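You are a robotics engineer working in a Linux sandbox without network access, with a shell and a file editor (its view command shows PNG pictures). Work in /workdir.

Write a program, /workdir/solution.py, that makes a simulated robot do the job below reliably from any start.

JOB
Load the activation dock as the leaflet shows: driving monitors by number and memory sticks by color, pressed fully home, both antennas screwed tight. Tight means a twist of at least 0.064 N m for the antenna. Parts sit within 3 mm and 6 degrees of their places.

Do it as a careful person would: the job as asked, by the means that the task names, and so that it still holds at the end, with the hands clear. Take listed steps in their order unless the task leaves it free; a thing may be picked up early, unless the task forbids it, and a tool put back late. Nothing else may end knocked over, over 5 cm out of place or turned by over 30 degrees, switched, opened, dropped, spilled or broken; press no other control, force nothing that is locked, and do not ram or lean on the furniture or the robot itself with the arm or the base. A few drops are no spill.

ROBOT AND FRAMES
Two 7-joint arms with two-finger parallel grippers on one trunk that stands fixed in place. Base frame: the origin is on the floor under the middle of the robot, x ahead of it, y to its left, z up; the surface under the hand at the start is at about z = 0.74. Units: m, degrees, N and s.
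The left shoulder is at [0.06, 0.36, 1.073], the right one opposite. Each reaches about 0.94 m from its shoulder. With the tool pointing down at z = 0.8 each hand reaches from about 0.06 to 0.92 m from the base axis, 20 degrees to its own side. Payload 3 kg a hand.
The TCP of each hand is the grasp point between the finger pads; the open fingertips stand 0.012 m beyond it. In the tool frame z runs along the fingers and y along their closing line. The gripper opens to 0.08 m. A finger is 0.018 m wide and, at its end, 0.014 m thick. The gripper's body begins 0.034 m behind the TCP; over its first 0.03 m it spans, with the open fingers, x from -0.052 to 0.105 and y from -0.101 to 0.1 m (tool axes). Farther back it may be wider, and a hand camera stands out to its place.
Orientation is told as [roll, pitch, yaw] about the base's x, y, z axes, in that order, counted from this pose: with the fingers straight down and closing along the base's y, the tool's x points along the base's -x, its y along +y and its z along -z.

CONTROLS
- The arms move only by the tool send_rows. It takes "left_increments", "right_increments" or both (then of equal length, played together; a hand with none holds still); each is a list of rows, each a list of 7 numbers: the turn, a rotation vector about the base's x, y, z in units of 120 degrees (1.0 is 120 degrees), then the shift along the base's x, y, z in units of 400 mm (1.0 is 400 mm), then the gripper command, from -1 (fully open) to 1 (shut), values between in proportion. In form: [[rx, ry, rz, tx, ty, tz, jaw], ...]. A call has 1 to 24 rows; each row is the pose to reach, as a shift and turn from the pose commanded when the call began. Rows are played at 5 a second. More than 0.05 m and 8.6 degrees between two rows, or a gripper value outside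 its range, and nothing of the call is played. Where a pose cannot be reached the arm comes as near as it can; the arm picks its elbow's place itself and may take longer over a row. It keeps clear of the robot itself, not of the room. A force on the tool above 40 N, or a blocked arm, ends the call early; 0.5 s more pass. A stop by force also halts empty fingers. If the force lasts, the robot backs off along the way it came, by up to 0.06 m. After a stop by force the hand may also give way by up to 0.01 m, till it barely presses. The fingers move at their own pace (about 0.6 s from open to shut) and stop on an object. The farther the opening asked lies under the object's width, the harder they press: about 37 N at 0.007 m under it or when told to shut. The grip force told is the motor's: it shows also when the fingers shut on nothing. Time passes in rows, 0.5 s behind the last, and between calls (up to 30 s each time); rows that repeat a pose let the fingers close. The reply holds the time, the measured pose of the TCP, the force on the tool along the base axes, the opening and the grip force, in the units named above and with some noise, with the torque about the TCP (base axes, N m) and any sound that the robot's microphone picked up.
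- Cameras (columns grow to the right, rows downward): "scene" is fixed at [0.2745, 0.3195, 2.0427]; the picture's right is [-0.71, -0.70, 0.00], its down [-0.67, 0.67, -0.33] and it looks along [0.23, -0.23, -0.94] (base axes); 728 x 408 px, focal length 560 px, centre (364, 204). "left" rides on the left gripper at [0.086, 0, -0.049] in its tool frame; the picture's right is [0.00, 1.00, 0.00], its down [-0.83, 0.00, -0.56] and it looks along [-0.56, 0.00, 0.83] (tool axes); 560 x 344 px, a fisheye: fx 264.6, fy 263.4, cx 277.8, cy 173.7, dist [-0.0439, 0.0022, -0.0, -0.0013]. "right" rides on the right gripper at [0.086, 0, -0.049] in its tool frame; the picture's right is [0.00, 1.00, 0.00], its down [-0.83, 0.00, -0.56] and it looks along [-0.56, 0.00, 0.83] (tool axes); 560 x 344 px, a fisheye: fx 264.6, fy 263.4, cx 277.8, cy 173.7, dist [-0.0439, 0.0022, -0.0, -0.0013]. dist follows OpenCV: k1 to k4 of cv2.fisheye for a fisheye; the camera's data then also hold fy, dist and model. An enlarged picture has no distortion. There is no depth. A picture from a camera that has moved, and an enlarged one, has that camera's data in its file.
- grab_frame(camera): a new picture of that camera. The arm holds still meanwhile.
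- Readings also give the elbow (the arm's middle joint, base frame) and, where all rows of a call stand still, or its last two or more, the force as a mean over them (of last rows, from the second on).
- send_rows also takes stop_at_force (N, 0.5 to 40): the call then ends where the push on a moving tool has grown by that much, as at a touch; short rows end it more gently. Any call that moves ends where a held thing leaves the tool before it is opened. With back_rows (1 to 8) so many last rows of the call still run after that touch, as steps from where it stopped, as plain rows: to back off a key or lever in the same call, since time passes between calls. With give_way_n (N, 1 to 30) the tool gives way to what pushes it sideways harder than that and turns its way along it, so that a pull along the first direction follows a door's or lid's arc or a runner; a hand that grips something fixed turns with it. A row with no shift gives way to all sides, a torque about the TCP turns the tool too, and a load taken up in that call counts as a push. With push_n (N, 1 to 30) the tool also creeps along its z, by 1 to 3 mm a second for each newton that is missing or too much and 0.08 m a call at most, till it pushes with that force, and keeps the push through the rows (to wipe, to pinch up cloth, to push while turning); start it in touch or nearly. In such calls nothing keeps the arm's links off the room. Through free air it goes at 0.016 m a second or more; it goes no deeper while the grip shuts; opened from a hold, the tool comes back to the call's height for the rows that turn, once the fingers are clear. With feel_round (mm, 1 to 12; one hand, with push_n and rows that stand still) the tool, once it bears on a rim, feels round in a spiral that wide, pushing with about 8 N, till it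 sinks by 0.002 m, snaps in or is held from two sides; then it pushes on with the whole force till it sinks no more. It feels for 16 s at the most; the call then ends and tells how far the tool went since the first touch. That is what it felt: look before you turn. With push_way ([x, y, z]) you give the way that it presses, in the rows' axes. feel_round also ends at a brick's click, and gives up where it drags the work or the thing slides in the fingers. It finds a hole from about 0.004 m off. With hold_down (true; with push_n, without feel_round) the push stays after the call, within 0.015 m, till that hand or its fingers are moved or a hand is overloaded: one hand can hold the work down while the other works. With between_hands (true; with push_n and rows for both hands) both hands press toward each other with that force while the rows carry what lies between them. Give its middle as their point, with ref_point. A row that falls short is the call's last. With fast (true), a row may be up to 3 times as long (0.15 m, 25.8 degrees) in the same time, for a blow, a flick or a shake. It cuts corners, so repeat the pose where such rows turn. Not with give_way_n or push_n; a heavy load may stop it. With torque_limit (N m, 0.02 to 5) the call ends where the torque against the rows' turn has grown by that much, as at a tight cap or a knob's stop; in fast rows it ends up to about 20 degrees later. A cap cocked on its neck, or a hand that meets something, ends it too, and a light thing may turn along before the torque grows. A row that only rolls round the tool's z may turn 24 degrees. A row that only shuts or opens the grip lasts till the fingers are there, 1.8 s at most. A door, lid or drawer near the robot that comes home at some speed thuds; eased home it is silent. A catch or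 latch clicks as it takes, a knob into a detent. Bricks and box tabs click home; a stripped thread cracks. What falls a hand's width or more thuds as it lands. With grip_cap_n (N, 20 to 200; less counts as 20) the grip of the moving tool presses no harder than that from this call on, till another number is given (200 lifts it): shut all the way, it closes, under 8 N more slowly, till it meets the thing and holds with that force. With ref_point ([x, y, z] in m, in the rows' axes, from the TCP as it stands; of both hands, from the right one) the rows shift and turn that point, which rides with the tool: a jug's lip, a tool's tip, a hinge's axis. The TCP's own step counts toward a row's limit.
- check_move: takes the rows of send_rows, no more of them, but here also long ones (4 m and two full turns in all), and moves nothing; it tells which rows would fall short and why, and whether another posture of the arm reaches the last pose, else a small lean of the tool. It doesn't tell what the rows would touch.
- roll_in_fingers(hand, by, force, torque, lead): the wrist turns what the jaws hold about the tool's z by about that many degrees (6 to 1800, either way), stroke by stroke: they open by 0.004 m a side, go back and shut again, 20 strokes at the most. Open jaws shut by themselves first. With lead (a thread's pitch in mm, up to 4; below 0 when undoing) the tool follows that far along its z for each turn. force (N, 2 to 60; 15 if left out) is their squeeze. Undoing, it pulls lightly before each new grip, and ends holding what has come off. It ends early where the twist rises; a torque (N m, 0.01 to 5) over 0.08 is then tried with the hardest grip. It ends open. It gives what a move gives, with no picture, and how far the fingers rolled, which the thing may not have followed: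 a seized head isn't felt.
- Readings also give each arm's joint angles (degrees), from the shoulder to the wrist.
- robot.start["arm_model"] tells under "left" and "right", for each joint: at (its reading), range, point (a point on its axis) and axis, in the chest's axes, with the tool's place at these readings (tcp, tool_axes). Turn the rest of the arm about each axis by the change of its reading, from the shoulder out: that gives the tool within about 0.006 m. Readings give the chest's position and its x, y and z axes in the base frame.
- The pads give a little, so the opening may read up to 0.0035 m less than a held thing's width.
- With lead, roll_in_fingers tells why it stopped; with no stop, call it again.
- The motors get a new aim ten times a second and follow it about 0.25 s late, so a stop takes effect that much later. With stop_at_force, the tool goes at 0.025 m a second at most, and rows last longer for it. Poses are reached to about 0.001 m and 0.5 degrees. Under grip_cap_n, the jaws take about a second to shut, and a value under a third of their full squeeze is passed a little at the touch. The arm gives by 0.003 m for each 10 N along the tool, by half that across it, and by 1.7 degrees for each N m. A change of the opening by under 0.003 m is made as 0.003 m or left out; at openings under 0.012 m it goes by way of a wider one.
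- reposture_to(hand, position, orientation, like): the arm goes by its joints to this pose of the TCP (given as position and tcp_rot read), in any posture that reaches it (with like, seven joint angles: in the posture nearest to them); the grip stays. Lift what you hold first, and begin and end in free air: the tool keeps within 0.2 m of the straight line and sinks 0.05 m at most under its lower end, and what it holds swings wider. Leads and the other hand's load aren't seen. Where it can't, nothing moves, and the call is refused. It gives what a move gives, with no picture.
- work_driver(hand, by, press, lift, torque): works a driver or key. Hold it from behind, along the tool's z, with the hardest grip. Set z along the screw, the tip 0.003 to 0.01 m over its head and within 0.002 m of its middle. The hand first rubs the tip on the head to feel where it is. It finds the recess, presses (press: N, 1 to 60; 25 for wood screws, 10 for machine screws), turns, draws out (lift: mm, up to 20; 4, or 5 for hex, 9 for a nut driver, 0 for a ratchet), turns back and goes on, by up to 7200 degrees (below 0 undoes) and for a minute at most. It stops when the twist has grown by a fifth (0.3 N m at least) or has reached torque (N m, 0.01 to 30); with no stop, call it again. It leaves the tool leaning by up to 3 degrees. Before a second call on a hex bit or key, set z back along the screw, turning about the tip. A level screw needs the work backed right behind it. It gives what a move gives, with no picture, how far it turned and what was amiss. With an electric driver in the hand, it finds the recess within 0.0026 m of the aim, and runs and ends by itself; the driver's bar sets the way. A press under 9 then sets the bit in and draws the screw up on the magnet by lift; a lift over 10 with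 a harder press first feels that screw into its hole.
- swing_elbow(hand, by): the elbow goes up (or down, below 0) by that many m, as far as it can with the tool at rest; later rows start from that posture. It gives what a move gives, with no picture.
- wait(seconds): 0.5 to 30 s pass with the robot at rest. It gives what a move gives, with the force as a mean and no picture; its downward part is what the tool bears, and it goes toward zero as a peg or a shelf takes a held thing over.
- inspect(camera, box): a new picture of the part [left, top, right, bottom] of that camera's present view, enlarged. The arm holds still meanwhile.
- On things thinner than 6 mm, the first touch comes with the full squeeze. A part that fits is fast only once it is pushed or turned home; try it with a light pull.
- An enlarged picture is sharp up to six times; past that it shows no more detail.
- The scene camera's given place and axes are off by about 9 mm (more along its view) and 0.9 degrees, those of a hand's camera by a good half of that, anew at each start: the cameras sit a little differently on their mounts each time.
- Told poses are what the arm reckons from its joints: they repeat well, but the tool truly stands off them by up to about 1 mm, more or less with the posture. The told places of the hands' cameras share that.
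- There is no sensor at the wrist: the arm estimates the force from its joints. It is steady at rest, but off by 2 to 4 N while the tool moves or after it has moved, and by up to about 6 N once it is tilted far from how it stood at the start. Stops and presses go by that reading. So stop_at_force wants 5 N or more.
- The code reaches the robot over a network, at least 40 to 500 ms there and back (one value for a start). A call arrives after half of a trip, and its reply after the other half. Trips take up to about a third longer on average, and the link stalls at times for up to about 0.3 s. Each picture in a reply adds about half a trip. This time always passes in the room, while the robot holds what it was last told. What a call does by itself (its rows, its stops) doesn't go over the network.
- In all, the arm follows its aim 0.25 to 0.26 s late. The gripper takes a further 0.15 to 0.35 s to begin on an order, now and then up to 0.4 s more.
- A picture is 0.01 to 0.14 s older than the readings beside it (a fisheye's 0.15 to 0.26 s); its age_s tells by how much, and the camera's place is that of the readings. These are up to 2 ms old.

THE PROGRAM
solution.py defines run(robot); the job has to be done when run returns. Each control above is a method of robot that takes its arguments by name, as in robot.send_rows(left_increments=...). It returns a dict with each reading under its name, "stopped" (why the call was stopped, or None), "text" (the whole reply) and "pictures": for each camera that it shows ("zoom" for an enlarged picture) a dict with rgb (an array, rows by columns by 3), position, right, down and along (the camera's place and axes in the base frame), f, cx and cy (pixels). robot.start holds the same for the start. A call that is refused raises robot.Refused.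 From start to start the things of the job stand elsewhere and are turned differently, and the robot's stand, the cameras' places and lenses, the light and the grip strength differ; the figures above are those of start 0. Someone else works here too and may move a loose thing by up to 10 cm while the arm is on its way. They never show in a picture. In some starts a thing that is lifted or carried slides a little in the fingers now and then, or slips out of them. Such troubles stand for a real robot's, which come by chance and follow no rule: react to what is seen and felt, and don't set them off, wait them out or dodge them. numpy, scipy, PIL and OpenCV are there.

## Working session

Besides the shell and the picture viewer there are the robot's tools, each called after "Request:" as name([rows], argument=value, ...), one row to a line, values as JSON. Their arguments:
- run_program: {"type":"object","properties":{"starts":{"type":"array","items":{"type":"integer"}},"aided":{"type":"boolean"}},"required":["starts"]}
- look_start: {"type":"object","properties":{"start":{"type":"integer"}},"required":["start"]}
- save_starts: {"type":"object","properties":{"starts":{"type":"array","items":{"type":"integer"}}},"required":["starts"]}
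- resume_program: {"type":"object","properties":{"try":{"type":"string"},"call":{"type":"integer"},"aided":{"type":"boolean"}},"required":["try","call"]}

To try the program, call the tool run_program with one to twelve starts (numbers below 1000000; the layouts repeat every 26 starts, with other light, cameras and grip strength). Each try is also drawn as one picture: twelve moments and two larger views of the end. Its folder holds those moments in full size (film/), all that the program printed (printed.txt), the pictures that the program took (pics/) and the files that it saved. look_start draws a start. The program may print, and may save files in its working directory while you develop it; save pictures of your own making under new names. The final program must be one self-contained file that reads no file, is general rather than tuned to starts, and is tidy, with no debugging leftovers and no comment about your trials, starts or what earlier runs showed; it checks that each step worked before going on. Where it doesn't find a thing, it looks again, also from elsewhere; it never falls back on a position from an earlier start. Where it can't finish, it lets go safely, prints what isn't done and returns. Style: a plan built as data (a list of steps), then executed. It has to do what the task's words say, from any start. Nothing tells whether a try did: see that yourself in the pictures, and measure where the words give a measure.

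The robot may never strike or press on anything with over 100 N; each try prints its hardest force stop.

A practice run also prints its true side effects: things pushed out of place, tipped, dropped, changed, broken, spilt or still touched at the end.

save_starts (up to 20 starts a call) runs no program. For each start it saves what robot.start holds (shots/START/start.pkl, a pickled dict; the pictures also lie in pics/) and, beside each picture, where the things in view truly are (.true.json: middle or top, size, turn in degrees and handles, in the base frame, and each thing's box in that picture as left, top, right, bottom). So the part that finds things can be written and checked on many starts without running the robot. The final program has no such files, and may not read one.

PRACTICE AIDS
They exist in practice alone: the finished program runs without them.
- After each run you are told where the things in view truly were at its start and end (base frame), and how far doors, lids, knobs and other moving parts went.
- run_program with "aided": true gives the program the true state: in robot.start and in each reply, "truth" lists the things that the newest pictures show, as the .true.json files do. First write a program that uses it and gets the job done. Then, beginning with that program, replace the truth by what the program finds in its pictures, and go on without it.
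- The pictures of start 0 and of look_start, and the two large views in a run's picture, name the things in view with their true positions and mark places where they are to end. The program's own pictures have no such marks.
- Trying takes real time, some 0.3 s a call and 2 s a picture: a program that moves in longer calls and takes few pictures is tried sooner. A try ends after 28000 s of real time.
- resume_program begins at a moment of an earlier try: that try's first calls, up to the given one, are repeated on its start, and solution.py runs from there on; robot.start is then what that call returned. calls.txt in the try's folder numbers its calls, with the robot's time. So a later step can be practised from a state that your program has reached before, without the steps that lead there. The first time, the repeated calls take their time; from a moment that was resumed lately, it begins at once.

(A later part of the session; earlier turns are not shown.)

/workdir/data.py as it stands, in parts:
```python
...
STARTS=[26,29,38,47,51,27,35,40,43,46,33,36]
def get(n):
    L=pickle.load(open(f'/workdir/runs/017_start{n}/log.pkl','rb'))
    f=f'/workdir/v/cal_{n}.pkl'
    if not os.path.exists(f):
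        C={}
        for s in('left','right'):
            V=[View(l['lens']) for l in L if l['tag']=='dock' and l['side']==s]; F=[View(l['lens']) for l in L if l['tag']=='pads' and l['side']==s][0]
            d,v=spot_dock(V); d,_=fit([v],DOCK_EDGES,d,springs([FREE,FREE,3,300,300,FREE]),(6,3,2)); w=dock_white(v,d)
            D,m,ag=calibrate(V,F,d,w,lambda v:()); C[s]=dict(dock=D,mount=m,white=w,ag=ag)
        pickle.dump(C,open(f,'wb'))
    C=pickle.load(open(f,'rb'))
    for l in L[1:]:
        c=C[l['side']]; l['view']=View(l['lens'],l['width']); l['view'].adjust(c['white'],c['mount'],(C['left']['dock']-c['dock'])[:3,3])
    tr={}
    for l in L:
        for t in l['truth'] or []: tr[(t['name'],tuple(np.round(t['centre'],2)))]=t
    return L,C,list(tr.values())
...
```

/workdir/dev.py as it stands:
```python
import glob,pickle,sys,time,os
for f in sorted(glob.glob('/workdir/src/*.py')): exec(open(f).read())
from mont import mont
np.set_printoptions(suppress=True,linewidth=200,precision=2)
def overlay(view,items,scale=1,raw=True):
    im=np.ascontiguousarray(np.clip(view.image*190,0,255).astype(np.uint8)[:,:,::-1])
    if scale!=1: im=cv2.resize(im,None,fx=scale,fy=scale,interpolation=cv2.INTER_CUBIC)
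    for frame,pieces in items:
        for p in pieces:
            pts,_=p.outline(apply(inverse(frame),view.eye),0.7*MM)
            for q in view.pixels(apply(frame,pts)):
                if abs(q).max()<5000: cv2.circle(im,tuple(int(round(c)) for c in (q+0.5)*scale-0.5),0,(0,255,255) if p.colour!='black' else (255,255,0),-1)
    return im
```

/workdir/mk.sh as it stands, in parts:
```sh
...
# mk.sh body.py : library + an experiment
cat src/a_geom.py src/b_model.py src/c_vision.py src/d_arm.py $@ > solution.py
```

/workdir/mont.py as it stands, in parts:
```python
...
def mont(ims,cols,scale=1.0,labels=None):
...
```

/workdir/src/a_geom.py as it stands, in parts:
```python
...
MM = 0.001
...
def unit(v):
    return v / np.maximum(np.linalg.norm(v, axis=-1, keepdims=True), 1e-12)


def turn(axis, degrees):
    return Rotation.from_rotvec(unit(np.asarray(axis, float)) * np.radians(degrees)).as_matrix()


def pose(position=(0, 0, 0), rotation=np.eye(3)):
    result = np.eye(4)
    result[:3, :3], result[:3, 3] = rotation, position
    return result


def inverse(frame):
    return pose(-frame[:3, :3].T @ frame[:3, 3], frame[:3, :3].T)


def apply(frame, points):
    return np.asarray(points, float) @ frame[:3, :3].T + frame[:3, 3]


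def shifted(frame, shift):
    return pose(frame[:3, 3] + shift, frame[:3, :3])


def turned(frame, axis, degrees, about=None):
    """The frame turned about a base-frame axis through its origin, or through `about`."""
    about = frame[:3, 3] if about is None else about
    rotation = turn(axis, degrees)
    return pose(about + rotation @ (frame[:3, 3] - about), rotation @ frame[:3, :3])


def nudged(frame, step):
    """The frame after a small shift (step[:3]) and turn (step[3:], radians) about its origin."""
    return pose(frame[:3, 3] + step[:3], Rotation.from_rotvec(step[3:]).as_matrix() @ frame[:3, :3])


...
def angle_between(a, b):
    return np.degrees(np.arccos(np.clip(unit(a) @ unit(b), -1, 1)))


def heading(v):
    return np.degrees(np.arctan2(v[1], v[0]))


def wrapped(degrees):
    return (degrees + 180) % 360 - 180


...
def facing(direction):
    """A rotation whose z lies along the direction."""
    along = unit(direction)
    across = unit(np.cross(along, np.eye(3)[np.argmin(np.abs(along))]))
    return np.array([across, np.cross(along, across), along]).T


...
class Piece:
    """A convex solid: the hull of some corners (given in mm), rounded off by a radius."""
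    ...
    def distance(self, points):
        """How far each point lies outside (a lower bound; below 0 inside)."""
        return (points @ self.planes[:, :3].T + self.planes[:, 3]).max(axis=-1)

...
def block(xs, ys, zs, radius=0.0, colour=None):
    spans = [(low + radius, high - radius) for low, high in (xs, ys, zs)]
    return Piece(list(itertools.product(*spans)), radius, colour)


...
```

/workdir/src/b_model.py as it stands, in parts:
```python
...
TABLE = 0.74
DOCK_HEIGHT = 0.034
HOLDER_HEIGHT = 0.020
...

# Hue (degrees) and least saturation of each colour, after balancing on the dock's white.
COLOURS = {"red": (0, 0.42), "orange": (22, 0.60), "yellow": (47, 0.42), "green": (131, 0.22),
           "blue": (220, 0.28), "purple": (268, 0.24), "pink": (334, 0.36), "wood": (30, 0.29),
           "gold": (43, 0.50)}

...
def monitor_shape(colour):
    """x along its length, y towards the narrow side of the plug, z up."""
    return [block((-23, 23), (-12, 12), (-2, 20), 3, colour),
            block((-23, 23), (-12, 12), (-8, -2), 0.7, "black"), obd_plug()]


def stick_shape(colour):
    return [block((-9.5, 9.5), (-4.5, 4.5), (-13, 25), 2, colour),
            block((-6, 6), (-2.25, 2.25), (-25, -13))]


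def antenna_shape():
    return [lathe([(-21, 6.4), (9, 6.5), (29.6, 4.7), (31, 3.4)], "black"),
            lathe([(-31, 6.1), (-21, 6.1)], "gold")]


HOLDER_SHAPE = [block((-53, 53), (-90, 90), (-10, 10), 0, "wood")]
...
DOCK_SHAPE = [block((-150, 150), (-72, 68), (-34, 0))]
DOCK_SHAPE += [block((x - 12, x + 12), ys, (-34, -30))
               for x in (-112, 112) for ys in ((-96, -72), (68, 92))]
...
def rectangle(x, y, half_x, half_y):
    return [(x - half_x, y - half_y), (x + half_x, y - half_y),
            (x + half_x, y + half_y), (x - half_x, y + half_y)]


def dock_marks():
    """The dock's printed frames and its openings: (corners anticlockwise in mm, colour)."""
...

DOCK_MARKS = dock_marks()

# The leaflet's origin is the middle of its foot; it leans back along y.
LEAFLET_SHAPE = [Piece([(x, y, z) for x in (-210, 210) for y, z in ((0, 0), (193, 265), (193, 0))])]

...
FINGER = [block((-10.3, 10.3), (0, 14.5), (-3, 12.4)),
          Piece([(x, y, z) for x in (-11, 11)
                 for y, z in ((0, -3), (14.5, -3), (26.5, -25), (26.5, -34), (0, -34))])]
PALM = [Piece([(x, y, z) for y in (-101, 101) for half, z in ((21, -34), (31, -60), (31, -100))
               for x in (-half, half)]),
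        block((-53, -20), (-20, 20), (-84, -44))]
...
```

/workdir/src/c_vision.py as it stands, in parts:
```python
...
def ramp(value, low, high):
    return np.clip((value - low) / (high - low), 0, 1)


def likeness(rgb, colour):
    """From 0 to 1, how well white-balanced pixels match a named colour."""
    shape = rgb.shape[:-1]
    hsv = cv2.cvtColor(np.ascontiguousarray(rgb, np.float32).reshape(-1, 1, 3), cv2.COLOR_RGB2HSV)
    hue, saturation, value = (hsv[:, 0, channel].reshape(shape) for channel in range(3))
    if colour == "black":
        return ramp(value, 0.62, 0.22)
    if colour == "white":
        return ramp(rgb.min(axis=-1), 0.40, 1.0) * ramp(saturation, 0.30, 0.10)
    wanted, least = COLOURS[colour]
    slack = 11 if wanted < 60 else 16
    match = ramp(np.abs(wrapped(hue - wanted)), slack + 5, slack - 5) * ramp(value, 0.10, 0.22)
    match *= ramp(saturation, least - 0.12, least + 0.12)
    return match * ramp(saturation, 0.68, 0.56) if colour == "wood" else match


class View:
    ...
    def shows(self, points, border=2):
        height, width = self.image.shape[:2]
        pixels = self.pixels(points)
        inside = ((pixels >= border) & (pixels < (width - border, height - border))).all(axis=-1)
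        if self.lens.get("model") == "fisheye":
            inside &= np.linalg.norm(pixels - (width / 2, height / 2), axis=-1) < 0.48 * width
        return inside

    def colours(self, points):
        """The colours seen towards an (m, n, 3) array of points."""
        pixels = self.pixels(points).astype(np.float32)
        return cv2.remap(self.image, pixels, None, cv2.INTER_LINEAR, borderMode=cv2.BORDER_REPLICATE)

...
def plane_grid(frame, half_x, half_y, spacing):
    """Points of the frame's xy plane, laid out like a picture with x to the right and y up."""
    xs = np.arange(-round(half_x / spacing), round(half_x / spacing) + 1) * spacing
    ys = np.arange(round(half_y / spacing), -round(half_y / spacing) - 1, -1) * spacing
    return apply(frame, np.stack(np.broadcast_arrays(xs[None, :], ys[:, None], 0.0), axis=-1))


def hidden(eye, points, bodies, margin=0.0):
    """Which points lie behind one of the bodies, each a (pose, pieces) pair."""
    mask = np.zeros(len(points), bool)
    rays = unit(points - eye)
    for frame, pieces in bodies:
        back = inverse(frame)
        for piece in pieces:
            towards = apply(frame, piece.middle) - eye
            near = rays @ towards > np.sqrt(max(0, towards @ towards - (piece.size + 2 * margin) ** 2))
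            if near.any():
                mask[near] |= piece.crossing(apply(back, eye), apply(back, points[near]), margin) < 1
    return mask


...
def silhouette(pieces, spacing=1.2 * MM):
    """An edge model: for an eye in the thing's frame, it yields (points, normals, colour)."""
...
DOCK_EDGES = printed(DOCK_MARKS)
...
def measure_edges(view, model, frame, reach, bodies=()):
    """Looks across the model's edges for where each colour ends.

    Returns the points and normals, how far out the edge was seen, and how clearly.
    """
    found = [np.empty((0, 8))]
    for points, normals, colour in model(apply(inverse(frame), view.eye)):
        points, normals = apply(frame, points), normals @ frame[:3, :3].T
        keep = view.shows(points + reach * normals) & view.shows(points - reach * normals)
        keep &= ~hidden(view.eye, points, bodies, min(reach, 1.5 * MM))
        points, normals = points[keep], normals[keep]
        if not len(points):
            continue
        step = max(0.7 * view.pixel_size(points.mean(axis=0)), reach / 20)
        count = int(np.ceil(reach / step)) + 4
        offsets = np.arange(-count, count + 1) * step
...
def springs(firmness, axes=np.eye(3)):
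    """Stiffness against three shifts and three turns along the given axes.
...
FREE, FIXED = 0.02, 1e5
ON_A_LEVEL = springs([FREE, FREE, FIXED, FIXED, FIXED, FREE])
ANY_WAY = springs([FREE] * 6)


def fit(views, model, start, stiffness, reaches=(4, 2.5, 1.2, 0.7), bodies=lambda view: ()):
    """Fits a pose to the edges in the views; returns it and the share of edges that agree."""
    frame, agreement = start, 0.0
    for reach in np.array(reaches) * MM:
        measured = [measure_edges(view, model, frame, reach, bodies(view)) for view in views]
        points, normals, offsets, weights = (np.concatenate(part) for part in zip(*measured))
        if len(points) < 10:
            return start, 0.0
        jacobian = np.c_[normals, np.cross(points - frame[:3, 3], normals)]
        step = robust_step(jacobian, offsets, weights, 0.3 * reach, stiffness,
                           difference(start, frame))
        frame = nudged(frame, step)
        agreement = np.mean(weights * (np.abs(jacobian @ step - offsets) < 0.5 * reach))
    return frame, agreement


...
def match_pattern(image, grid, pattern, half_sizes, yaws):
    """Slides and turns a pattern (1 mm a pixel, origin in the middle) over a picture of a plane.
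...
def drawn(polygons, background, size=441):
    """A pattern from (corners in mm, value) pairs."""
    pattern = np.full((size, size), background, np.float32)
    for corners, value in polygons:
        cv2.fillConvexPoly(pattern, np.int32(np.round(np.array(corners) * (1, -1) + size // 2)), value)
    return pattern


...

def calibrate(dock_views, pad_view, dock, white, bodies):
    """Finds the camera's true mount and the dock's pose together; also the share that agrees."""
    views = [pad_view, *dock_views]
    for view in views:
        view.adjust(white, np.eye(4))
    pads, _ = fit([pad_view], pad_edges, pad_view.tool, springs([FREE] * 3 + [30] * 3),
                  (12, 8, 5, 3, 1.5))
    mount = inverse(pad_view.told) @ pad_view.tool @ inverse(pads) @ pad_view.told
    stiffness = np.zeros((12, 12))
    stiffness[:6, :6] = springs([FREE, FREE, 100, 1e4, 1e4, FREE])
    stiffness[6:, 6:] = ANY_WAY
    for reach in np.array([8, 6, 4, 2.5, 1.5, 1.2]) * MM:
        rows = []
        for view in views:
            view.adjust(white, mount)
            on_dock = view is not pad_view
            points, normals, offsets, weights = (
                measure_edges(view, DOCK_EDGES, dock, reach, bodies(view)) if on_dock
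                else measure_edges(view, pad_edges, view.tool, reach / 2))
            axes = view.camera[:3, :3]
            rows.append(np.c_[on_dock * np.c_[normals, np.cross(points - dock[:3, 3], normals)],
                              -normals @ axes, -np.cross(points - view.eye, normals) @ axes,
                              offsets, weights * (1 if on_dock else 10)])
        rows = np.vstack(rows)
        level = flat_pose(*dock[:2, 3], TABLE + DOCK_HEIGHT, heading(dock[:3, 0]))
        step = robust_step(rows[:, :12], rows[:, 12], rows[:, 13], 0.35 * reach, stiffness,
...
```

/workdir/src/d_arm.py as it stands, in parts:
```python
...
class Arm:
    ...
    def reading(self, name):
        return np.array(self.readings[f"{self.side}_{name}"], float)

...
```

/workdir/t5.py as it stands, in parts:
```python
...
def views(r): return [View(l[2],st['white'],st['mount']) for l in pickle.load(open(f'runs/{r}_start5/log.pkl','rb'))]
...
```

View /workdir/v/a.png

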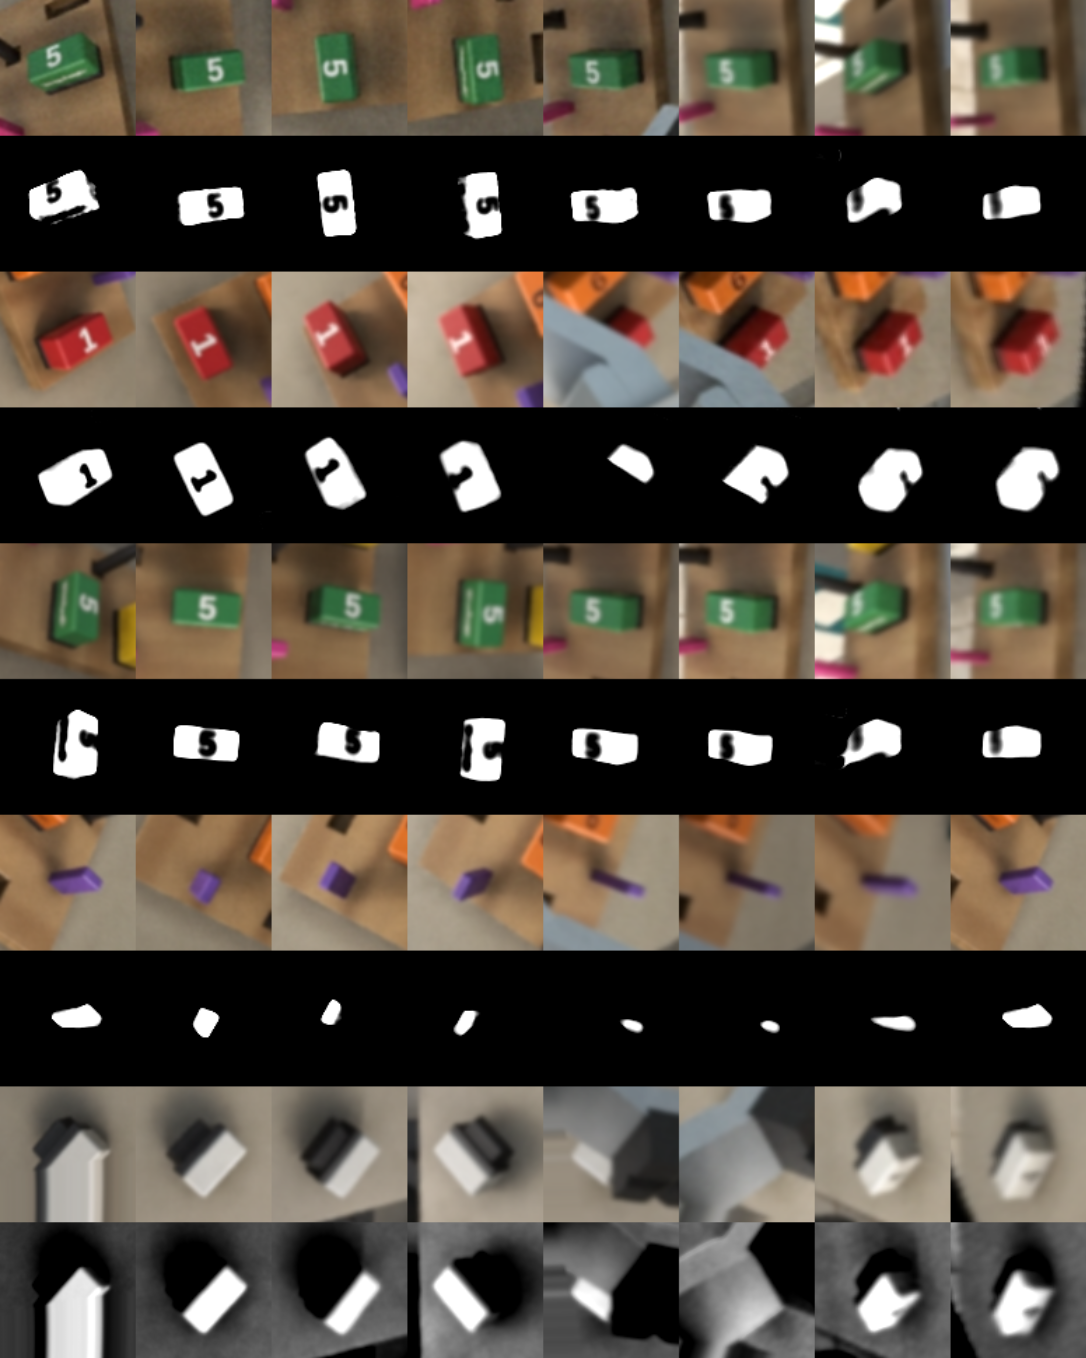

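```bash
cd /workdir && python - <<'E'
s=open('src/b_model.py').read()
s=s.replace('''# Hue (degrees) and least saturation of each colour, after balancing on the dock's white.
COLOURS = {"red": (0, 0.42), "orange": (22, 0.60), "yellow": (47, 0.42), "green": (131, 0.22),
           "blue": (220, 0.28), "purple": (268, 0.24), "pink": (334, 0.36), "wood": (30, 0.29),
           "gold": (43, 0.50)}''','''# Hue, its tolerance (degrees) and the least saturation, after balancing on the dock's white.
COLOURS = {"red": (0, 11, 0.42), "orange": (22, 11, 0.60), "yellow": (47, 11, 0.42),
           "green": (126, 28, 0.22), "blue": (220, 16, 0.28), "purple": (280, 32, 0.19),
           "pink": (336, 17, 0.34), "wood": (30, 11, 0.29), "gold": (43, 11, 0.50)}''')
s=s.replace('''DOCK_MARKS = dock_marks()
''','''DOCK_MARKS = dock_marks()
DOCK_PRINT = [Piece([(x, y, z) for x, y in corners for z in (-1, 0)], 0, colour)
              for corners, colour in DOCK_MARKS]
''')
s=s.replace("for y, z in ((0, 0), (193, 265), (193, 0))])]","for y, z in ((0, 0), (193, 265), (193, 0))],\n                       0, \"white\")]")
s=s.replace("DOCK_SHAPE += [block((x - 12, x + 12), ys, (-34, -30))","DOCK_SHAPE += [block((x - 12, x + 12), ys, (-34, -30), 0, \"black\")")
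open('src/b_model.py','w').write(s)
s=open('src/c_vision.py').read()
s=s.replace('''    wanted, least = COLOURS[colour]
    slack = 11 if wanted < 60 else 16
''','''    wanted, slack, least = COLOURS[colour]
''')
open('src/c_vision.py','w').write(s)
E
cat > src/c_vision2.py <<'E'


# ---------------------------------------------------------------- finding things

def own_hand(view):
    """The parts of the gripper that stand in a hand camera's view."""
    fingers = [view.tool @ pose(rotation=turn(Z, yaw)) @ pose(view.opening / 2 * Y) for yaw in (0, 180)]
    return [(view.tool, PALM)] + [(frame, FINGER) for frame in fingers]


def telling(view, points, colour, bodies):
    """Which points the view shows, neither behind a known thing nor before one of that colour."""
    alike = [(frame, [piece for piece in pieces if piece.colour == colour]) for frame, pieces in bodies]
    seen = view.shows(points)
    seen[seen] = ~hidden(view.eye, points[seen], [*own_hand(view), *bodies], 1 * MM)
    seen[seen] = ~hidden(view.eye, 3 * points[seen] - 2 * view.eye, alike, 2 * MM)
    return seen


def blend(views, points, colour, bodies):
    """How well an (m, n, 3) array of points matches the colour, averaged over the views."""
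    total, count = 0.0, 0.2 * len(views)
    for view in views:
        seen = telling(view, points, colour, bodies)
        total, count = total + seen * likeness(view.colours(points), colour), count + seen
    return np.float32(1.2 * total / count)


def spot_leaflet(views, dock):
    """The leaflet's pose, by the bright band along its foot."""
    grid = plane_grid(dock @ pose((0, 0.21, -DOCK_HEIGHT)), 0.45, 0.13, 3 * MM)
    image = blend(views, grid, "white", [(dock, DOCK_SHAPE)])
    score, leaflet = match_pattern(image, grid, drawn([(rectangle(0, 50, 210, 50), 1.0)], 0, 521),
                                   (0.235, 0.018), range(-24, 25))
    return leaflet if score > 0.35 else None


def spot_holder(views, dock, sign):
    """The pose of the wooden holder to the left (sign 1) or right of the dock."""
    grid = plane_grid(dock @ pose((-0.26 * sign, 0, HOLDER_HEIGHT - DOCK_HEIGHT)), 0.25, 0.30, 4 * MM)
    solid = [(dock, DOCK_SHAPE)]
    score, holder = match_pattern(blend(views, grid, "wood", solid), grid,
                                  drawn([(rectangle(0, 0, 53, 90), 1.0)], 0), (0.07, 0.107),
                                  range(-90, 90, 3))
    if score < 0.5:
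        return None
    return fit(views, silhouette(HOLDER_SHAPE, 4 * MM), shifted(holder, -HOLDER_HEIGHT / 2 * Z),
               ON_A_LEVEL, (8, 5, 3), solid)[0]


def inside(points, bodies, margin=0.0):
    """Which points lie in one of the bodies, or within the margin of it."""
    mask = np.zeros(points.shape[:-1], bool)
    for frame, pieces in bodies:
        local = apply(inverse(frame), points)
        for piece in pieces:
            near = np.linalg.norm(local - piece.middle, axis=-1) < piece.size + 2 * margin
            mask[near] |= piece.distance(local[near]) < margin
    return mask


def likely_places(views, dock, colour, bodies, count):
    """Where over the table all views show a small lump of the colour, likeliest first."""
    grid = np.array([plane_grid(dock @ pose((0.02, -0.01, level * MM - DOCK_HEIGHT)), 0.38, 0.25, 5 * MM)
                     for level in (6, 16, 28, 40, 52, 64)])
    levels = [blend(views, level, colour, bodies) for level in grid]
    share = np.array([cv2.morphologyEx(level, cv2.MORPH_TOPHAT, np.ones((13, 13))) for level in levels])
    if colour == "black":
        share = np.array([cv2.morphologyEx(level, cv2.MORPH_TOPHAT, np.ones((6, 6))) for level in share])
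    share *= ~inside(grid, bodies, 3 * MM)
    for _ in range(count):
        best = np.unravel_index(share.argmax(), share.shape)
        if share[best] < 0.15:
            return
        yield grid[best]
        share[np.linalg.norm((grid - grid[best])[..., :2], axis=-1) < 0.035] = 0


def centre_of(views, rough, colour, bodies):
    """The middle of the coloured lump next to a rough place."""
    steps = np.arange(-10, 11) * 3 * MM
    points = rough + np.stack(np.meshgrid(steps, steps, steps), axis=-1).reshape(21, -1, 3)
    share = blend(views, points, colour, bodies)
    share *= (points[..., 2] > TABLE) & ~inside(points, bodies)
    weights = np.maximum(share - 0.7 * share.max(), 0) + 1e-9
    return np.average(points.reshape(-1, 3), axis=0, weights=weights.ravel())


class Patch:
    """The piece of a view round a point, for scoring filled silhouettes."""

    HALF, SPACING = 30, 1.6 * MM

    def __init__(self, view, centre, pieces, bodies):
        self.camera = pose(view.eye, facing(centre - view.eye))
        self.focal = np.linalg.norm(centre - view.eye) / self.SPACING
        self.pieces = pieces
        half = self.HALF * self.SPACING
        grid = plane_grid(pose(centre, self.camera[:3, :3]), half, half, self.SPACING)[::-1]
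        nearer = grid + 0.02 * unit(view.eye - grid)
        gains = [np.zeros(grid.shape[:2])] * (len(pieces) + 1)
        for index, piece in enumerate(pieces):
            if piece.colour:
                match = np.float32(likeness(view.colours(grid), piece.colour))
                if piece.colour != "black":
                    match = cv2.morphologyEx(match, cv2.MORPH_CLOSE, np.ones((5, 5)))
                gains[index + 1] = telling(view, nearer, piece.colour, bodies) * (match - 0.4)
        self.gains = np.array(gains)
        self.worth = np.mean(self.gains[1, 15:-15, 15:-15] != 0) ** 3 / self.focal

    def scores(self, frames, floor):
        """For each pose, how far the pixels of its silhouette above the floor bear it out."""
        pixels = []
        for piece in self.pieces:
            corners = np.einsum("nij,kj->nki", frames[:, :3, :3], piece.extremes) + frames[:, None, :3, 3]
            corners[..., 2] = np.maximum(corners[..., 2], floor)
            local = apply(inverse(self.camera), corners)
            pixels.append(np.int32(16 * (local[..., :2] / local[..., 2:] * self.focal + self.HALF)))
        eye_heights = ((self.camera[:3, 3] - frames[:, :3, 3]) * frames[:, :3, 2]).sum(axis=1)
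        spans = np.array([(p.extremes[:, 2].min(), p.extremes[:, 2].max()) for p in self.pieces])
        result = np.zeros(len(frames))
        for number, height in enumerate(eye_heights):
            labels = np.zeros(self.gains.shape[1:], np.uint8)
            for index in np.argsort(-np.abs(spans - height).sum(axis=1)):
                cv2.fillConvexPoly(labels, cv2.convexHull(pixels[index][number]), int(index) + 1, shift=4)
            result[number] = np.take_along_axis(self.gains, labels[None], 0).sum()
        return result


def attitudes(round_part):
    """Rotations that cover every way a part may lie; its half turn is left open."""
    for lean in (0, 30, 60, 90, 120, 150, 180):
        for azimuth in range(0, 360 if 0 < lean < 180 else 180, 20):
            for spin in range(0, 180 if 0 < lean < 180 and not round_part else 1, 30):
                yield turn(Z, azimuth) @ turn(X, lean) @ turn(Z, spin)


def squared(frame, round_part, within):
    """The frame with its steepest axis set plumb (a round part's axis: plumb or level), if near."""
    axis = frame[:3, 2] if round_part else frame[:3, np.abs(frame[2, :3]).argmax()]
    aim = unit(axis * (1, 1, 0)) if round_part and abs(axis[2]) < 0.7 else Z * np.sign(axis[2])
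    off = angle_between(axis, aim)
    return turned(frame, np.cross(axis, aim), off) if off < within else frame


def search(views, rough, shape, round_part, bodies):
    """The pose of a part near a rough place, with the share of its edges that agree."""
    centre = centre_of(views, rough, shape[0].colour, bodies)
    column = np.array([(*centre[:2], z) for z in np.arange(TABLE, centre[2], MM)] + [(*centre[:2], TABLE)])
    floor = max([TABLE, *column[inside(column, bodies), 2]])
    patches = sorted((Patch(view, centre, shape, bodies) for view in views), key=lambda p: -p.worth)[:5]

    def scores(frames):
        return sum(patch.scores(np.array(frames), floor) for patch in patches)

    frames = [pose(centre - rotation @ shape[0].middle, rotation) for rotation in attitudes(round_part)]
    ranked = [frames[index] for index in np.argsort(-scores(frames))]
    seeds = [next(frame for frame in ranked if frame[2, 2] > 0.99)]
    for frame in ranked:
        if len(seeds) < 5 and all(angle_between(frame[:3, 2], seed[:3, 2]) > 45 for seed in seeds):
            seeds.append(frame)
    found = []
    for frame in seeds:
        for size in (4, 4, 4, 2, 2):
            steps = np.diag([MM] * 3 + [0.04] * 3) * size
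            tries = [frame] + [nudged(frame, step) for step in (*steps, *-steps)]
            frame = tries[scores(tries).argmax()]
        for start, stiffness in ((frame, ANY_WAY), (squared(frame, round_part, 25), PLUMB)):
            fitted, agreement = fit(views, silhouette(shape), start, stiffness, (4, 3, 2, 1.5), bodies)
            found.append((scores([fitted])[0], agreement, fitted))
    best = max(1, *(area for area, _, _ in found))
    _, agreement, frame = max(found, key=lambda entry: entry[0] / best + entry[1])
    return frame, agreement


# The centre lines of the printed digits, in mm on a monitor's top face.
DIGITS = {
    1: [(-4, 4.2), (0.3, 6.8), (0.3, -6.5), (-4, -6.5), (4.3, -6.5)],
    2: [(-4, 3.6), (-2.8, 6), (-0.2, 6.8), (2.6, 5.8), (3.5, 3.2), (2, 0.5), (-2.5, -3.3),
        (-4, -6.4), (4, -6.4)],
    3: [(-4, 4.2), (-2.5, 6.3), (0, 6.8), (2.6, 5.8), (3.3, 3.4), (2, 0.9), (-0.8, 0.2),
        (2.4, -0.5), (3.8, -3.2), (2.7, -5.9), (0, -6.7), (-2.8, -6), (-4.2, -3.8)],
    4: [(4.8, -3.4), (-4.6, -3.4), (1.6, 6.6), (2.4, 6.6), (2.4, -6.6)],
    5: [(3.8, 6.6), (-3.2, 6.6), (-3.7, 0.3), (-1.5, 1.6), (0.7, 1.8), (3.2, 0.4), (3.9, -2.5),
        (2.8, -5.6), (0, -6.7), (-2.6, -6), (-4, -4)],
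    6: [(3.4, 4.8), (2.2, 6.4), (0, 6.8), (-2.6, 5.3), (-3.8, 1), (-3.6, -3.2), (-2.3, -5.9),
        (0.2, -6.7), (2.8, -5.6), (3.8, -2.6), (2.9, 0.4), (0.5, 1.4), (-1.8, 0.7), (-3.6, -1.5)],
}


def read_number(views, frame):
    """The number on an upright monitor (None if unclear), and its pose with the number upright."""
    readings = []
    for view, half_turn in itertools.product(views, (0, 180)):
        candidate = frame @ pose(rotation=turn(Z, half_turn))
        rgb = view.colours(plane_grid(candidate @ pose(0.02 * Z), 0.0105, 0.0115, 0.25 * MM))
        ink = np.float32(np.linalg.norm(rgb - np.median(rgb, axis=(0, 1)), axis=-1))
        for number, line in DIGITS.items():
            template = np.zeros((73, 61), np.float32)
            cv2.polylines(template, [np.int32(np.round(np.array(line) * (4, -4) + (30, 36)))], False, 1, 10)
            score = cv2.matchTemplate(ink, cv2.GaussianBlur(template, (0, 0), 1), cv2.TM_CCOEFF_NORMED)
            readings.append((score.max(), number, candidate))
    score, number, candidate = max(readings, key=lambda reading: reading[0])
    return (number if score > 0.72 else None), candidate
E
python - <<'E'
s=open('/workdir/src/c_vision.py').read()
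s=s.replace('''ANY_WAY = springs([FREE] * 6)
''','''PLUMB = springs([FREE, FREE, FREE, FIXED, FIXED, FREE])
ANY_WAY = springs([FREE] * 6)
''')
s=s.replace("reaches=(4, 2.5, 1.2, 0.7), bodies=lambda view: ()):","reaches=(4, 2.5, 1.2, 0.7), bodies=()):")
s=s.replace("measure_edges(view, model, frame, reach, bodies(view)) for view in views]","measure_edges(view, model, frame, reach, bodies) for view in views]")
s=s.replace("measure_edges(view, DOCK_EDGES, dock, reach, bodies(view))","measure_edges(view, DOCK_EDGES, dock, reach)")
s=s.replace("def calibrate(dock_views, pad_view, dock, white, bodies):","def calibrate(dock_views, pad_view, dock, white):")
s=s.replace('''    found = [np.empty((0, 8))]
''','''    found = [np.empty((0, 8))]
    bodies = () if model is pad_edges else [*own_hand(view), *bodies]
''')
s=s.replace('''def hidden(eye''','''def own_hand(view):
    """The parts of the gripper that stand in a hand camera's view."""
    fingers = [view.tool @ pose(rotation=turn(Z, yaw)) @ pose(view.opening / 2 * Y) for yaw in (0, 180)]
    return [(view.tool, PALM)] + [(frame, FINGER) for frame in fingers]


def hidden(eye''')
open('/workdir/src/c_vision.py','w').write(s)
s=open('/workdir/src/c_vision2.py').read()
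a=s.index('def own_hand'); b=s.index('def telling'); s=s[:a]+s[b:]
open('/workdir/src/c_vision2.py','w').write(s)
s=open('/workdir/data.py').read()
s=s.replace(",w,lambda v:())",",w)")
open('/workdir/data.py','w').write(s)
E
cat > t8.py <<'E'
from data import *
COL=['red','yellow','blue','white','green','orange']
def err(f,tr,name):
    t=min((t for t in tr if t['name']==name),key=lambda t:np.linalg.norm(f[:3,3]-t['centre']))
    return (f[:3,3]-t['centre'])/MM,t
for n in map(int,sys.argv[1:]):
    L,C,tr=get(n); V=[l['view'] for l in L if l['tag']=='wide']; D=C['left']['dock']; t0=time.time()
    lf=spot_leaflet(V,D); e,t=err(lf@pose((0,0.0965,0.133)),tr,'leaflet'); print(n,'leaflet',e.round(),round(heading(lf[:3,0])-t['yaw'],1),end=' ')
    B=[(D,DOCK_SHAPE+DOCK_PRINT),(lf,LEAFLET_SHAPE)]
    for g in(1,-1):
        h=spot_holder(V,D,g); e,t=err(h,tr,'plug-in holder'); print(np.linalg.norm(e).round(1),round(heading(h[:3,0])-t['yaw'],1),end=' '); B.append((h,HOLDER_SHAPE))
    print()
    for c in COL+['pink','purple','black','black']:
        shape=monitor_shape(c) if c in COL else antenna_shape() if c=='black' else stick_shape(c)
        name='driving monitor' if c in COL else 'antenna' if c=='black' else 'memory stick'
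        out=[]; best=(-1,None)
        for p in likely_places(V,D,c,B,6):
            W=[w for w in V if w.shows(p)]
            f,ag=search(W,p,shape,c=='black',B); e,t=err(f,tr,name)
            out.append(f"[e{np.linalg.norm(e):.0f} l{angle_between(f[:3,2],Z)-t['tilt']:.0f} a{ag:.2f}]")
            if ag>best[0]: best=(ag,f)
            if ag>0.48: break
        B=B+[(best[1],shape)]
        print(c[:3],*out,end=' ')
    print('%.0fs'%(time.time()-t0),flush=True)
E
export OMP_NUM_THREADS=1 OPENBLAS_NUM_THREADS=1; (python t8.py 46 47 38 51 27 35 > v/o1.txt 2>&1 &  python t8.py 26 29 40 43 33 36 > v/o2.txt 2>&1; wait); cat v/o1.txt v/o2.txt
```

```text
46 leaflet [ 4. 10.  0.] 1.0 0.4 0.5 0.5 -0.2 
red [e1 l-2 a0.71] yel [e1 l-3 a0.61] blu [e1 l0 a0.67] whi [e1 l-2 a0.72] gre [e2 l0 a0.54] ora [e1 l0 a0.76] pin [e3 l1 a0.69] pur [e1 l0 a0.74] bla [e5 l0 a0.74] bla [e8 l2 a0.68] 28s
47 leaflet [ 4. -3. -0.] 0.0 0.2 -0.5 0.6 0.1 
red [e2 l0 a0.74] yel [e1 l-1 a0.65] blu [e2 l4 a0.60] whi [e1 l-0 a0.56] gre [e1 l0 a0.54] ora [e1 l0 a0.68] pin [e1 l3 a0.67] pur [e2 l0 a0.74] bla [e5 l1 a0.74] bla [e3 l0 a0.60] 28s
38 leaflet [ 6. -3.  0.] 0.0 1.0 0.1 1.6 -0.4 
red [e2 l-1 a0.69] yel [e2 l-4 a0.57] blu [e1 l3 a0.56] whi [e1 l-2 a0.37] [e179 l-0 a0.11] [e200 l0 a0.13] [e106 l90 a0.11] [e49 l90 a0.08] [e120 l-90 a0.52] gre [e2 l5 a0.49] ora [e1 l0 a0.69] pin [e3 l0 a0.70] pur [e1 l0 a0.88] bla [e3 l0 a0.66] bla [e3 l1 a0.81] 41s
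51 leaflet [ 2. 50.  0.] -1.1 0.9 0.5 0.9 0.2 
red [e1 l-1 a0.57] yel [e2 l1 a0.59] blu [e2 l-2 a0.52] whi [e2 l0 a0.61] gre [e2 l0 a0.49] ora [e2 l1 a0.53] pin [e1 l0 a0.66] pur [e2 l1 a0.69] bla [e4 l0 a0.67] bla [e3 l0 a0.70] 29s
27 leaflet [ 26. 130.   0.] -4.1 1.8 -0.0 0.7 -0.2 
red [e1 l0 a0.74] yel [e2 l0 a0.68] blu [e2 l1 a0.76] whi [e1 l-1 a0.53] gre [e2 l2 a0.54] ora [e1 l2 a0.68] pin [e1 l0 a0.61] pur [e2 l0 a0.78] bla [e4 l1 a0.62] bla [e3 l0 a0.76] 27s
35 leaflet [ 30. 181.   0.] -21.0 1.4 -0.3 1.7 0.6 
red [e1 l-1 a0.79] yel [e1 l1 a0.62] blu [e2 l2 a0.60] whi [e1 l-2 a0.64] gre [e2 l0 a0.58] ora [e2 l1 a0.62] pin [e1 l0 a0.70] pur [e2 l1 a0.72] bla [e3 l1 a0.75] bla [e4 l1 a0.63] 29s
26 leaflet [5. 2. 0.] -0.1 0.5 0.4 0.6 -0.2 
red [e2 l2 a0.59] yel [e1 l-0 a0.64] blu [e2 l-1 a0.67] whi [e1 l-2 a0.55] gre [e1 l0 a0.46] [e1 l0 a0.46] [e228 l46 a0.34] [e181 l23 a0.22] [e1 l3 a0.48] ora [e2 l0 a0.78] pin [e2 l1 a0.61] pur [e3 l0 a0.73] bla [e3 l1 a0.74] bla [e3 l0 a0.68] 35s
29 leaflet [ 7. -2.  0.] -0.2 1.2 -0.4 0.9 -0.4 
red [e1 l-2 a0.55] yel [e1 l1 a0.76] blu [e1 l-0 a0.57] whi [e1 l-3 a0.58] gre [e1 l0 a0.50] ora [e1 l0 a0.69] pin [e2 l0 a0.60] pur [e2 l0 a0.59] bla [e5 l0 a0.66] bla [e3 l0 a0.58] 27s
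40 leaflet [ 21. 193.  -0.] -24.0 0.4 -0.0 0.6 -0.1 
red [e1 l1 a0.65] yel [e1 l-3 a0.67] blu [e2 l0 a0.64] whi [e1 l-2 a0.65] gre [e2 l3 a0.57] ora [e1 l0 a0.75] pin [e1 l1 a0.58] pur [e2 l0 a0.80] bla [e2 l0 a0.88] bla [e3 l1 a0.76] 31s
43 leaflet [ 5. -9. -0.] 1.1 0.9 0.6 1.3 -0.3 
red [e2 l-0 a0.77] yel [e1 l1 a0.77] blu [e1 l0 a0.74] whi [e2 l-2 a0.75] gre [e2 l2 a0.53] ora [e2 l3 a0.56] pin [e2 l2 a0.60] pur [e2 l1 a0.73] bla [e2 l1 a0.73] bla [e3 l1 a0.70] 27s
33 leaflet [ 6. -0.  0.] 0.0 0.3 0.7 0.9 0.1 
red [e1 l-2 a0.59] yel [e1 l-4 a0.60] blu [e1 l-4 a0.61] whi [e2 l-1 a0.40] [e57 l-0 a0.08] [e133 l-0 a0.18] [e123 l90 a0.07] [e86 l-90 a0.13] [e162 l90 a0.16] gre [e2 l0 a0.44] [e2 l4 a0.47] [e123 l41 a0.30] [e148 l37 a0.41] [e2 l0 a0.44] [e2 l0 a0.44] ora [e1 l0 a0.74] pin [e2 l1 a0.65] pur [e3 l2 a0.71] bla [e3 l1 a0.48] bla [e284 l73 a0.14] [e4 l2 a0.66] 51s
36 leaflet [4. 9. 0.] -0.0 0.9 0.1 1.2 0.4 
red [e1 l-0 a0.68] yel [e2 l-2 a0.62] blu [e2 l-0 a0.66] whi [e1 l-2 a0.56] gre [e2 l1 a0.56] ora [e1 l0 a0.61] pin [e2 l1 a0.73] pur [e2 l0 a0.72] bla [e3 l0 a0.76] bla [e2 l1 a0.76] 28s
```

```bash
cd /workdir && python - <<'E'
from data import *
ims=[]
for n in (27,35,40,51,46,38):
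    L,C,tr=get(n); V=[l['view'] for l in L if l['tag']=='wide']; dock=C['left']['dock']
    grid = plane_grid(dock @ pose((0, 0.21, -DOCK_HEIGHT)), 0.45, 0.13, 3 * MM)
    image = blend(V, grid, "white", [(dock, DOCK_SHAPE)])
    t=[t for t in tr if t['name']=='leaflet'][0]; print(n,apply(inverse(dock),t['centre']),t['yaw'])
    ims.append(cv2.resize(np.uint8(np.clip(image,0,1)*255)[:,:,None].repeat(3,2),None,fx=2,fy=2))
cv2.imwrite('v/a.png',mont(ims,2))
E
```

```text
27 [-0.07  0.24  0.1 ] -95.0
35 [0.  0.3 0.1] -93.0
40 [0.02 0.27 0.1 ] -90.0
51 [0.03 0.29 0.1 ] -81.0
46 [0.06 0.3  0.1 ] -85.0
38 [0.   0.29 0.1 ] -99.0
```

View /workdir/v/a.png

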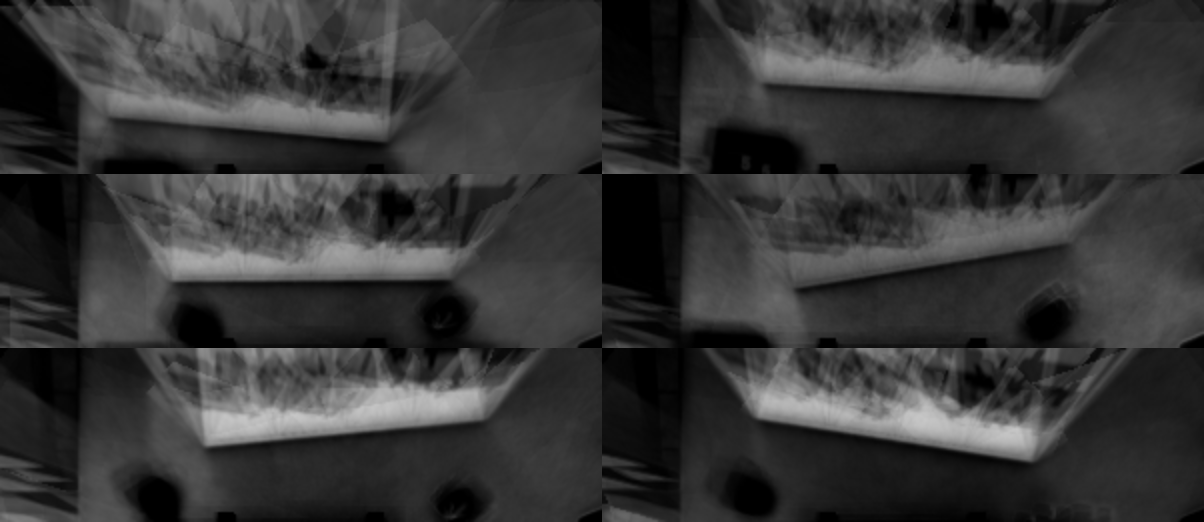

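```bash
cd /workdir && python - <<'E'
s=open('/workdir/src/c_vision2.py').read()
a=s.index('def spot_leaflet'); b=s.index('def spot_holder')
s=s[:a]+'''def spot_leaflet(views, dock):
    """The leaflet's pose, by the bright edge along its foot."""
    grid = plane_grid(dock @ pose((0, 0.21, -DOCK_HEIGHT)), 0.45, 0.13, 3 * MM)
    image = blend(views, grid, "white", [(dock, DOCK_SHAPE)])
    edge = ramp(cv2.filter2D(image, -1, np.float32([[1], [0], [0], [0], [-1]])), 0.03, 0.15)
    score, leaflet = match_pattern(edge, grid, drawn([(rectangle(0, 0, 210, 5), 1.0)], 0, 521),
                                   (0.235, 0.018), range(-24, 25))
    return leaflet if score > 0.5 else None


'''+s[b:]
open('/workdir/src/c_vision2.py','w').write(s)
E
cat > t11.py <<'E'
from data import *
COL=['red','yellow','blue','white','green','orange']
for n in STARTS:
    L,C,tr=get(n); V=[l['view'] for l in L if l['tag']=='wide']; D=C['left']['dock']
    t=[t for t in tr if t['name']=='leaflet'][0]
    lf=spot_leaflet(V,D); print(n,((lf@pose((0,0.0965,0.133)))[:3,3]-t['centre']).round(3)*1000,round(heading(lf[:3,0])-t['yaw'],1),end=' | ')
    B=[(D,DOCK_SHAPE+DOCK_PRINT),(lf,LEAFLET_SHAPE)]+[(spot_holder(V,D,g),HOLDER_SHAPE) for g in(1,-1)]
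    G={}
    for l in L:
        if l['tag'][0]=='close': G.setdefault((l['tag'][1],tuple(l['tag'][2])),[]).append(l)
    for (name,c),ls in G.items():
        W=[l['view'] for l in ls]; t=min((t for t in tr if t['name']==name),key=lambda t:np.linalg.norm(np.array(c)-t['centre'])); p=np.array(t['centre'])
        cs=COL if name=='driving monitor' else ['pink','purple'] if name=='memory stick' else ['black']
        col=max(cs,key=lambda k:np.mean([likeness(v.colours(plane_grid(pose(p+(0,0,.008)),.012,.012,.002)),k).mean() for v in W]))
        shape=monitor_shape(col) if col in COL else antenna_shape() if col=='black' else stick_shape(col)
        f,ag=search(W,p+(0.004,-0.003,0.005),shape,col=='black',B)
        f,ag=fit(W,silhouette(shape),f,ANY_WAY,(2.5,1.5,1,0.7),B)
        sh=(C['left']['dock']-C[ls[0]['side']]['dock'])[:3,3]
        e=(f[:3,3]-p)/MM; s=f"{col[:3]} {e.round(1).tolist()} l{angle_between(f[:3,2],Z)-t['tilt']:.0f} a{ag:.2f}"
        if col in COL and f[2,2]>0.9:
            k,g=read_number(W,f); s+=f" #{k} y{wrapped(heading(g[:3,0])-t['yaw']):.0f}"
        print(s,end='; ')
    print(flush=True)
E
python t11.py
```

```text
26 [ 5. -7.  0.] -0.1 | whi [-0.1, -0.4, 0.7] l-0 a0.80; pin [-0.3, -0.6, 0.3] l0 a0.98; gre [-0.7, -0.3, 1.0] l2 a0.56 #5 y0; bla [0.3, -0.8, 0.3] l0 a0.91; yel [-0.1, -0.3, 0.5] l-0 a0.89; red [-0.2, -1.1, 0.5] l0 a0.86 #1 y-0; pur [-0.3, -0.6, 0.6] l0 a0.98; ora [-0.6, -1.0, 0.6] l0 a0.90 #6 y-0; bla [-0.3, -1.3, 1.0] l0 a0.82; blu [-0.7, -0.3, 0.7] l-0 a0.94; 
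29 [ 7. 13.  0.] -0.2 | whi [0.3, 0.5, 1.2] l1 a0.79; pin [1.4, 0.4, 0.3] l0 a0.94; gre [1.1, -1.2, -0.0] l1 a0.69 #5 y-0; bla [1.2, -0.3, 0.9] l1 a0.84; yel [0.7, -0.4, 0.7] l0 a0.94 #2 y-1; pur [0.7, -0.1, 0.7] l0 a1.00; red [0.1, -0.3, 0.6] l-0 a0.79; ora [0.4, -0.5, 0.5] l1 a0.96 #6 y-0; bla [0.6, -0.6, 1.0] l0 a0.84; blu [0.3, -0.7, 0.9] l-0 a0.85; 
38 [12. 11.  0.] 3.0 | whi [-0.5, 0.2, 0.2] l0 a0.98; pin [-0.8, 1.2, 0.4] l0 a0.98; gre [-1.1, 0.7, 1.1] l3 a0.71 #5 y-0; bla [-0.3, 0.8, 0.6] l0 a0.88; yel [-1.3, 1.3, 0.6] l0 a0.85; red [-0.9, 1.8, 0.6] l-2 a0.75; pur [-0.8, 0.8, 0.7] l0 a1.00; ora [-1.1, 1.1, 1.0] l0 a1.00 #6 y-0; bla [-1.7, 0.5, 0.5] l0 a0.80; blu [-0.7, 0.5, 0.6] l0 a0.78 #3 y-0; 
47 [ 4. -0. -0.] 0.0 | whi [-0.4, -0.6, -0.1] l-1 a0.86; pin [0.4, -0.3, -0.2] l0 a1.00; gre [-0.3, -1.0, -0.1] l0 a0.59 #5 y-1; bla [0.3, -0.3, -0.8] l0 a0.82; yel [-0.5, -0.4, -0.1] l-0 a0.81; red [-0.8, -0.3, 0.6] l-1 a0.79; pur [-0.4, 0.0, 0.6] l0 a0.99; ora [-0.6, -0.4, 0.7] l0 a0.92 #6 y0; bla [-0.5, -0.6, 0.6] l0 a0.90; blu [0.2, -0.4, 0.5] l0 a0.86 #3 y0; 
51 [-5. 55.  0.] -0.1 | whi [-0.5, 0.8, 0.3] l-1 a0.96; pin [-0.8, 0.3, 0.6] l0 a1.00; yel [-0.7, 0.5, 1.1] l1 a0.85 #2 y-0; gre [-0.5, 0.6, 0.3] l1 a0.68 #5 y0; bla [0.2, 0.1, 0.4] l0 a0.85; red [-1.3, -0.3, 1.7] l-1 a0.82; pur [-1.1, 1.1, -0.3] l0 a1.00; ora [-1.5, -0.3, 0.8] l0 a1.00 #6 y0; bla [-0.6, -0.3, 0.7] l0 a0.88; blu [-0.8, 0.1, 1.3] l1 a0.87; 
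27 [ 8. -1.  0.] -0.1 | whi [0.5, 0.4, 0.0] l-0 a0.93; pin [0.3, 0.6, 0.6] l0 a1.00; gre [0.2, 1.1, 0.3] l1 a0.75 #5 y-0; bla [0.1, 1.2, 0.3] l0 a0.88; yel [0.4, 1.0, 1.2] l0 a0.69 #2 y-0; pur [0.1, 0.7, 1.1] l0 a1.00; ora [0.6, 0.6, 0.9] l0 a1.00 #6 y-0; red [0.3, 0.5, 0.7] l-0 a0.72; bla [0.5, 1.1, 0.6] l0 a0.85; blu [0.1, 0.6, 1.3] l0 a0.84; 
35 [8. 2. 0.] 0.0 | whi [0.6, -0.7, 0.9] l-0 a0.94; pin [0.5, -0.7, 0.5] l0 a1.00; gre [1.2, -1.3, 0.4] l0 a0.91 #5 y-0; bla [0.8, -1.0, 0.5] l0 a0.85; yel [0.1, -0.7, 1.0] l1 a0.86 #2 y-1; red [0.6, -0.7, 0.2] l0 a0.98; pur [0.3, -0.8, 0.7] l0 a1.00; ora [0.7, -1.4, 0.6] l1 a0.99 #6 y1; bla [0.1, -0.4, 0.2] l0 a0.88; blu [0.5, -0.7, 0.3] l0 a0.88 #3 y-0; 
40 [ 5.  1. -0.] 0.0 | whi [0.1, -0.4, 0.2] l0 a0.96; pin [0.4, -0.3, -0.1] l0 a1.00; gre [0.4, -0.6, -0.4] l1 a0.76 #5 y-0; bla [0.2, -0.2, 0.1] l0 a0.91; yel [0.0, -0.2, 0.2] l-2 a0.74; red [0.0, -0.0, 0.2] l0 a0.77; pur [0.2, -0.3, 1.0] l0 a0.89; ora [0.2, -0.4, 0.5] l1 a0.93 #6 y0; bla [0.3, -0.5, 0.3] l0 a0.80; blu [-0.0, -0.4, 0.5] l-1 a0.86; 
43 [11. 14. -0.] 2.1 | whi [0.1, -1.0, 0.2] l-0 a0.96; pin [-0.0, -1.3, -0.0] l0 a1.00; gre [0.0, -1.7, -0.2] l1 a0.76 #5 y1; bla [0.5, -1.4, 0.0] l0 a0.90; yel [0.0, -1.1, 0.6] l0 a0.89 #2 y1; pur [0.0, -1.2, 0.8] l0 a0.94; red [0.3, -1.2, 0.6] l-2 a0.61; ora [0.2, -0.4, 0.1] l0 a1.00 #6 y-0; bla [-0.3, -0.6, 0.7] l0 a0.85; blu [-0.0, -0.5, 0.3] l1 a0.69; 
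46 [5. 8. 0.] 0.0 | whi [-0.4, 0.3, 0.7] l0 a0.99; pin [-0.3, 0.3, 0.4] l0 a1.00; bla [-0.5, 0.4, 0.7] l0 a0.88; gre [-1.1, 0.4, 0.6] l-0 a0.72; yel [-0.3, 0.3, 0.4] l1 a0.80; red [-0.7, 0.5, 0.8] l-1 a0.82; pur [-0.5, -0.0, 0.5] l0 a0.97; ora [-0.9, -0.2, 0.7] l0 a0.99 #6 y-0; bla [-0.5, 0.3, 0.7] l1 a0.87; blu [-0.7, 0.0, 1.0] l2 a0.72; 
33 [ 6. -9.  0.] 0.0 | whi [-0.1, -0.9, 0.1] l-0 a0.88; pin [-0.3, -0.4, 0.3] l0 a1.00; gre [0.2, -0.6, 0.2] l1 a0.61 #5 y0; bla [-0.2, -0.7, 0.2] l0 a0.87; yel [0.4, -1.2, -0.1] l-1 a0.97; red [-0.2, -0.3, 0.7] l-1 a0.84; pur [0.2, -0.2, 0.2] l0 a0.90; ora [-0.0, -0.1, 1.0] l0 a0.99 #6 y0; bla [-0.4, -0.4, -0.1] l0 a0.83; blu [-0.8, -0.3, 0.5] l1 a0.68; 
36 [ 20. -69.   0.] -2.0 | whi [1.8, -0.2, -2.0] l-8 a0.57; pin [1.0, -0.2, 0.2] l0 a1.00; gre [0.5, 0.0, 0.5] l2 a0.71 #5 y-0; bla [0.7, -0.0, 0.7] l0 a0.86; yel [1.2, 0.5, 0.5] l-0 a0.98; red [1.3, 0.3, 0.0] l-1 a0.76; pur [0.4, 0.8, 0.6] l0 a0.85; ora [1.0, 0.7, 0.9] l1 a0.79 #6 y0; bla [1.1, -0.0, 0.8] l0 a0.91; blu [0.6, 0.7, 0.9] l-1 a0.73; 
```

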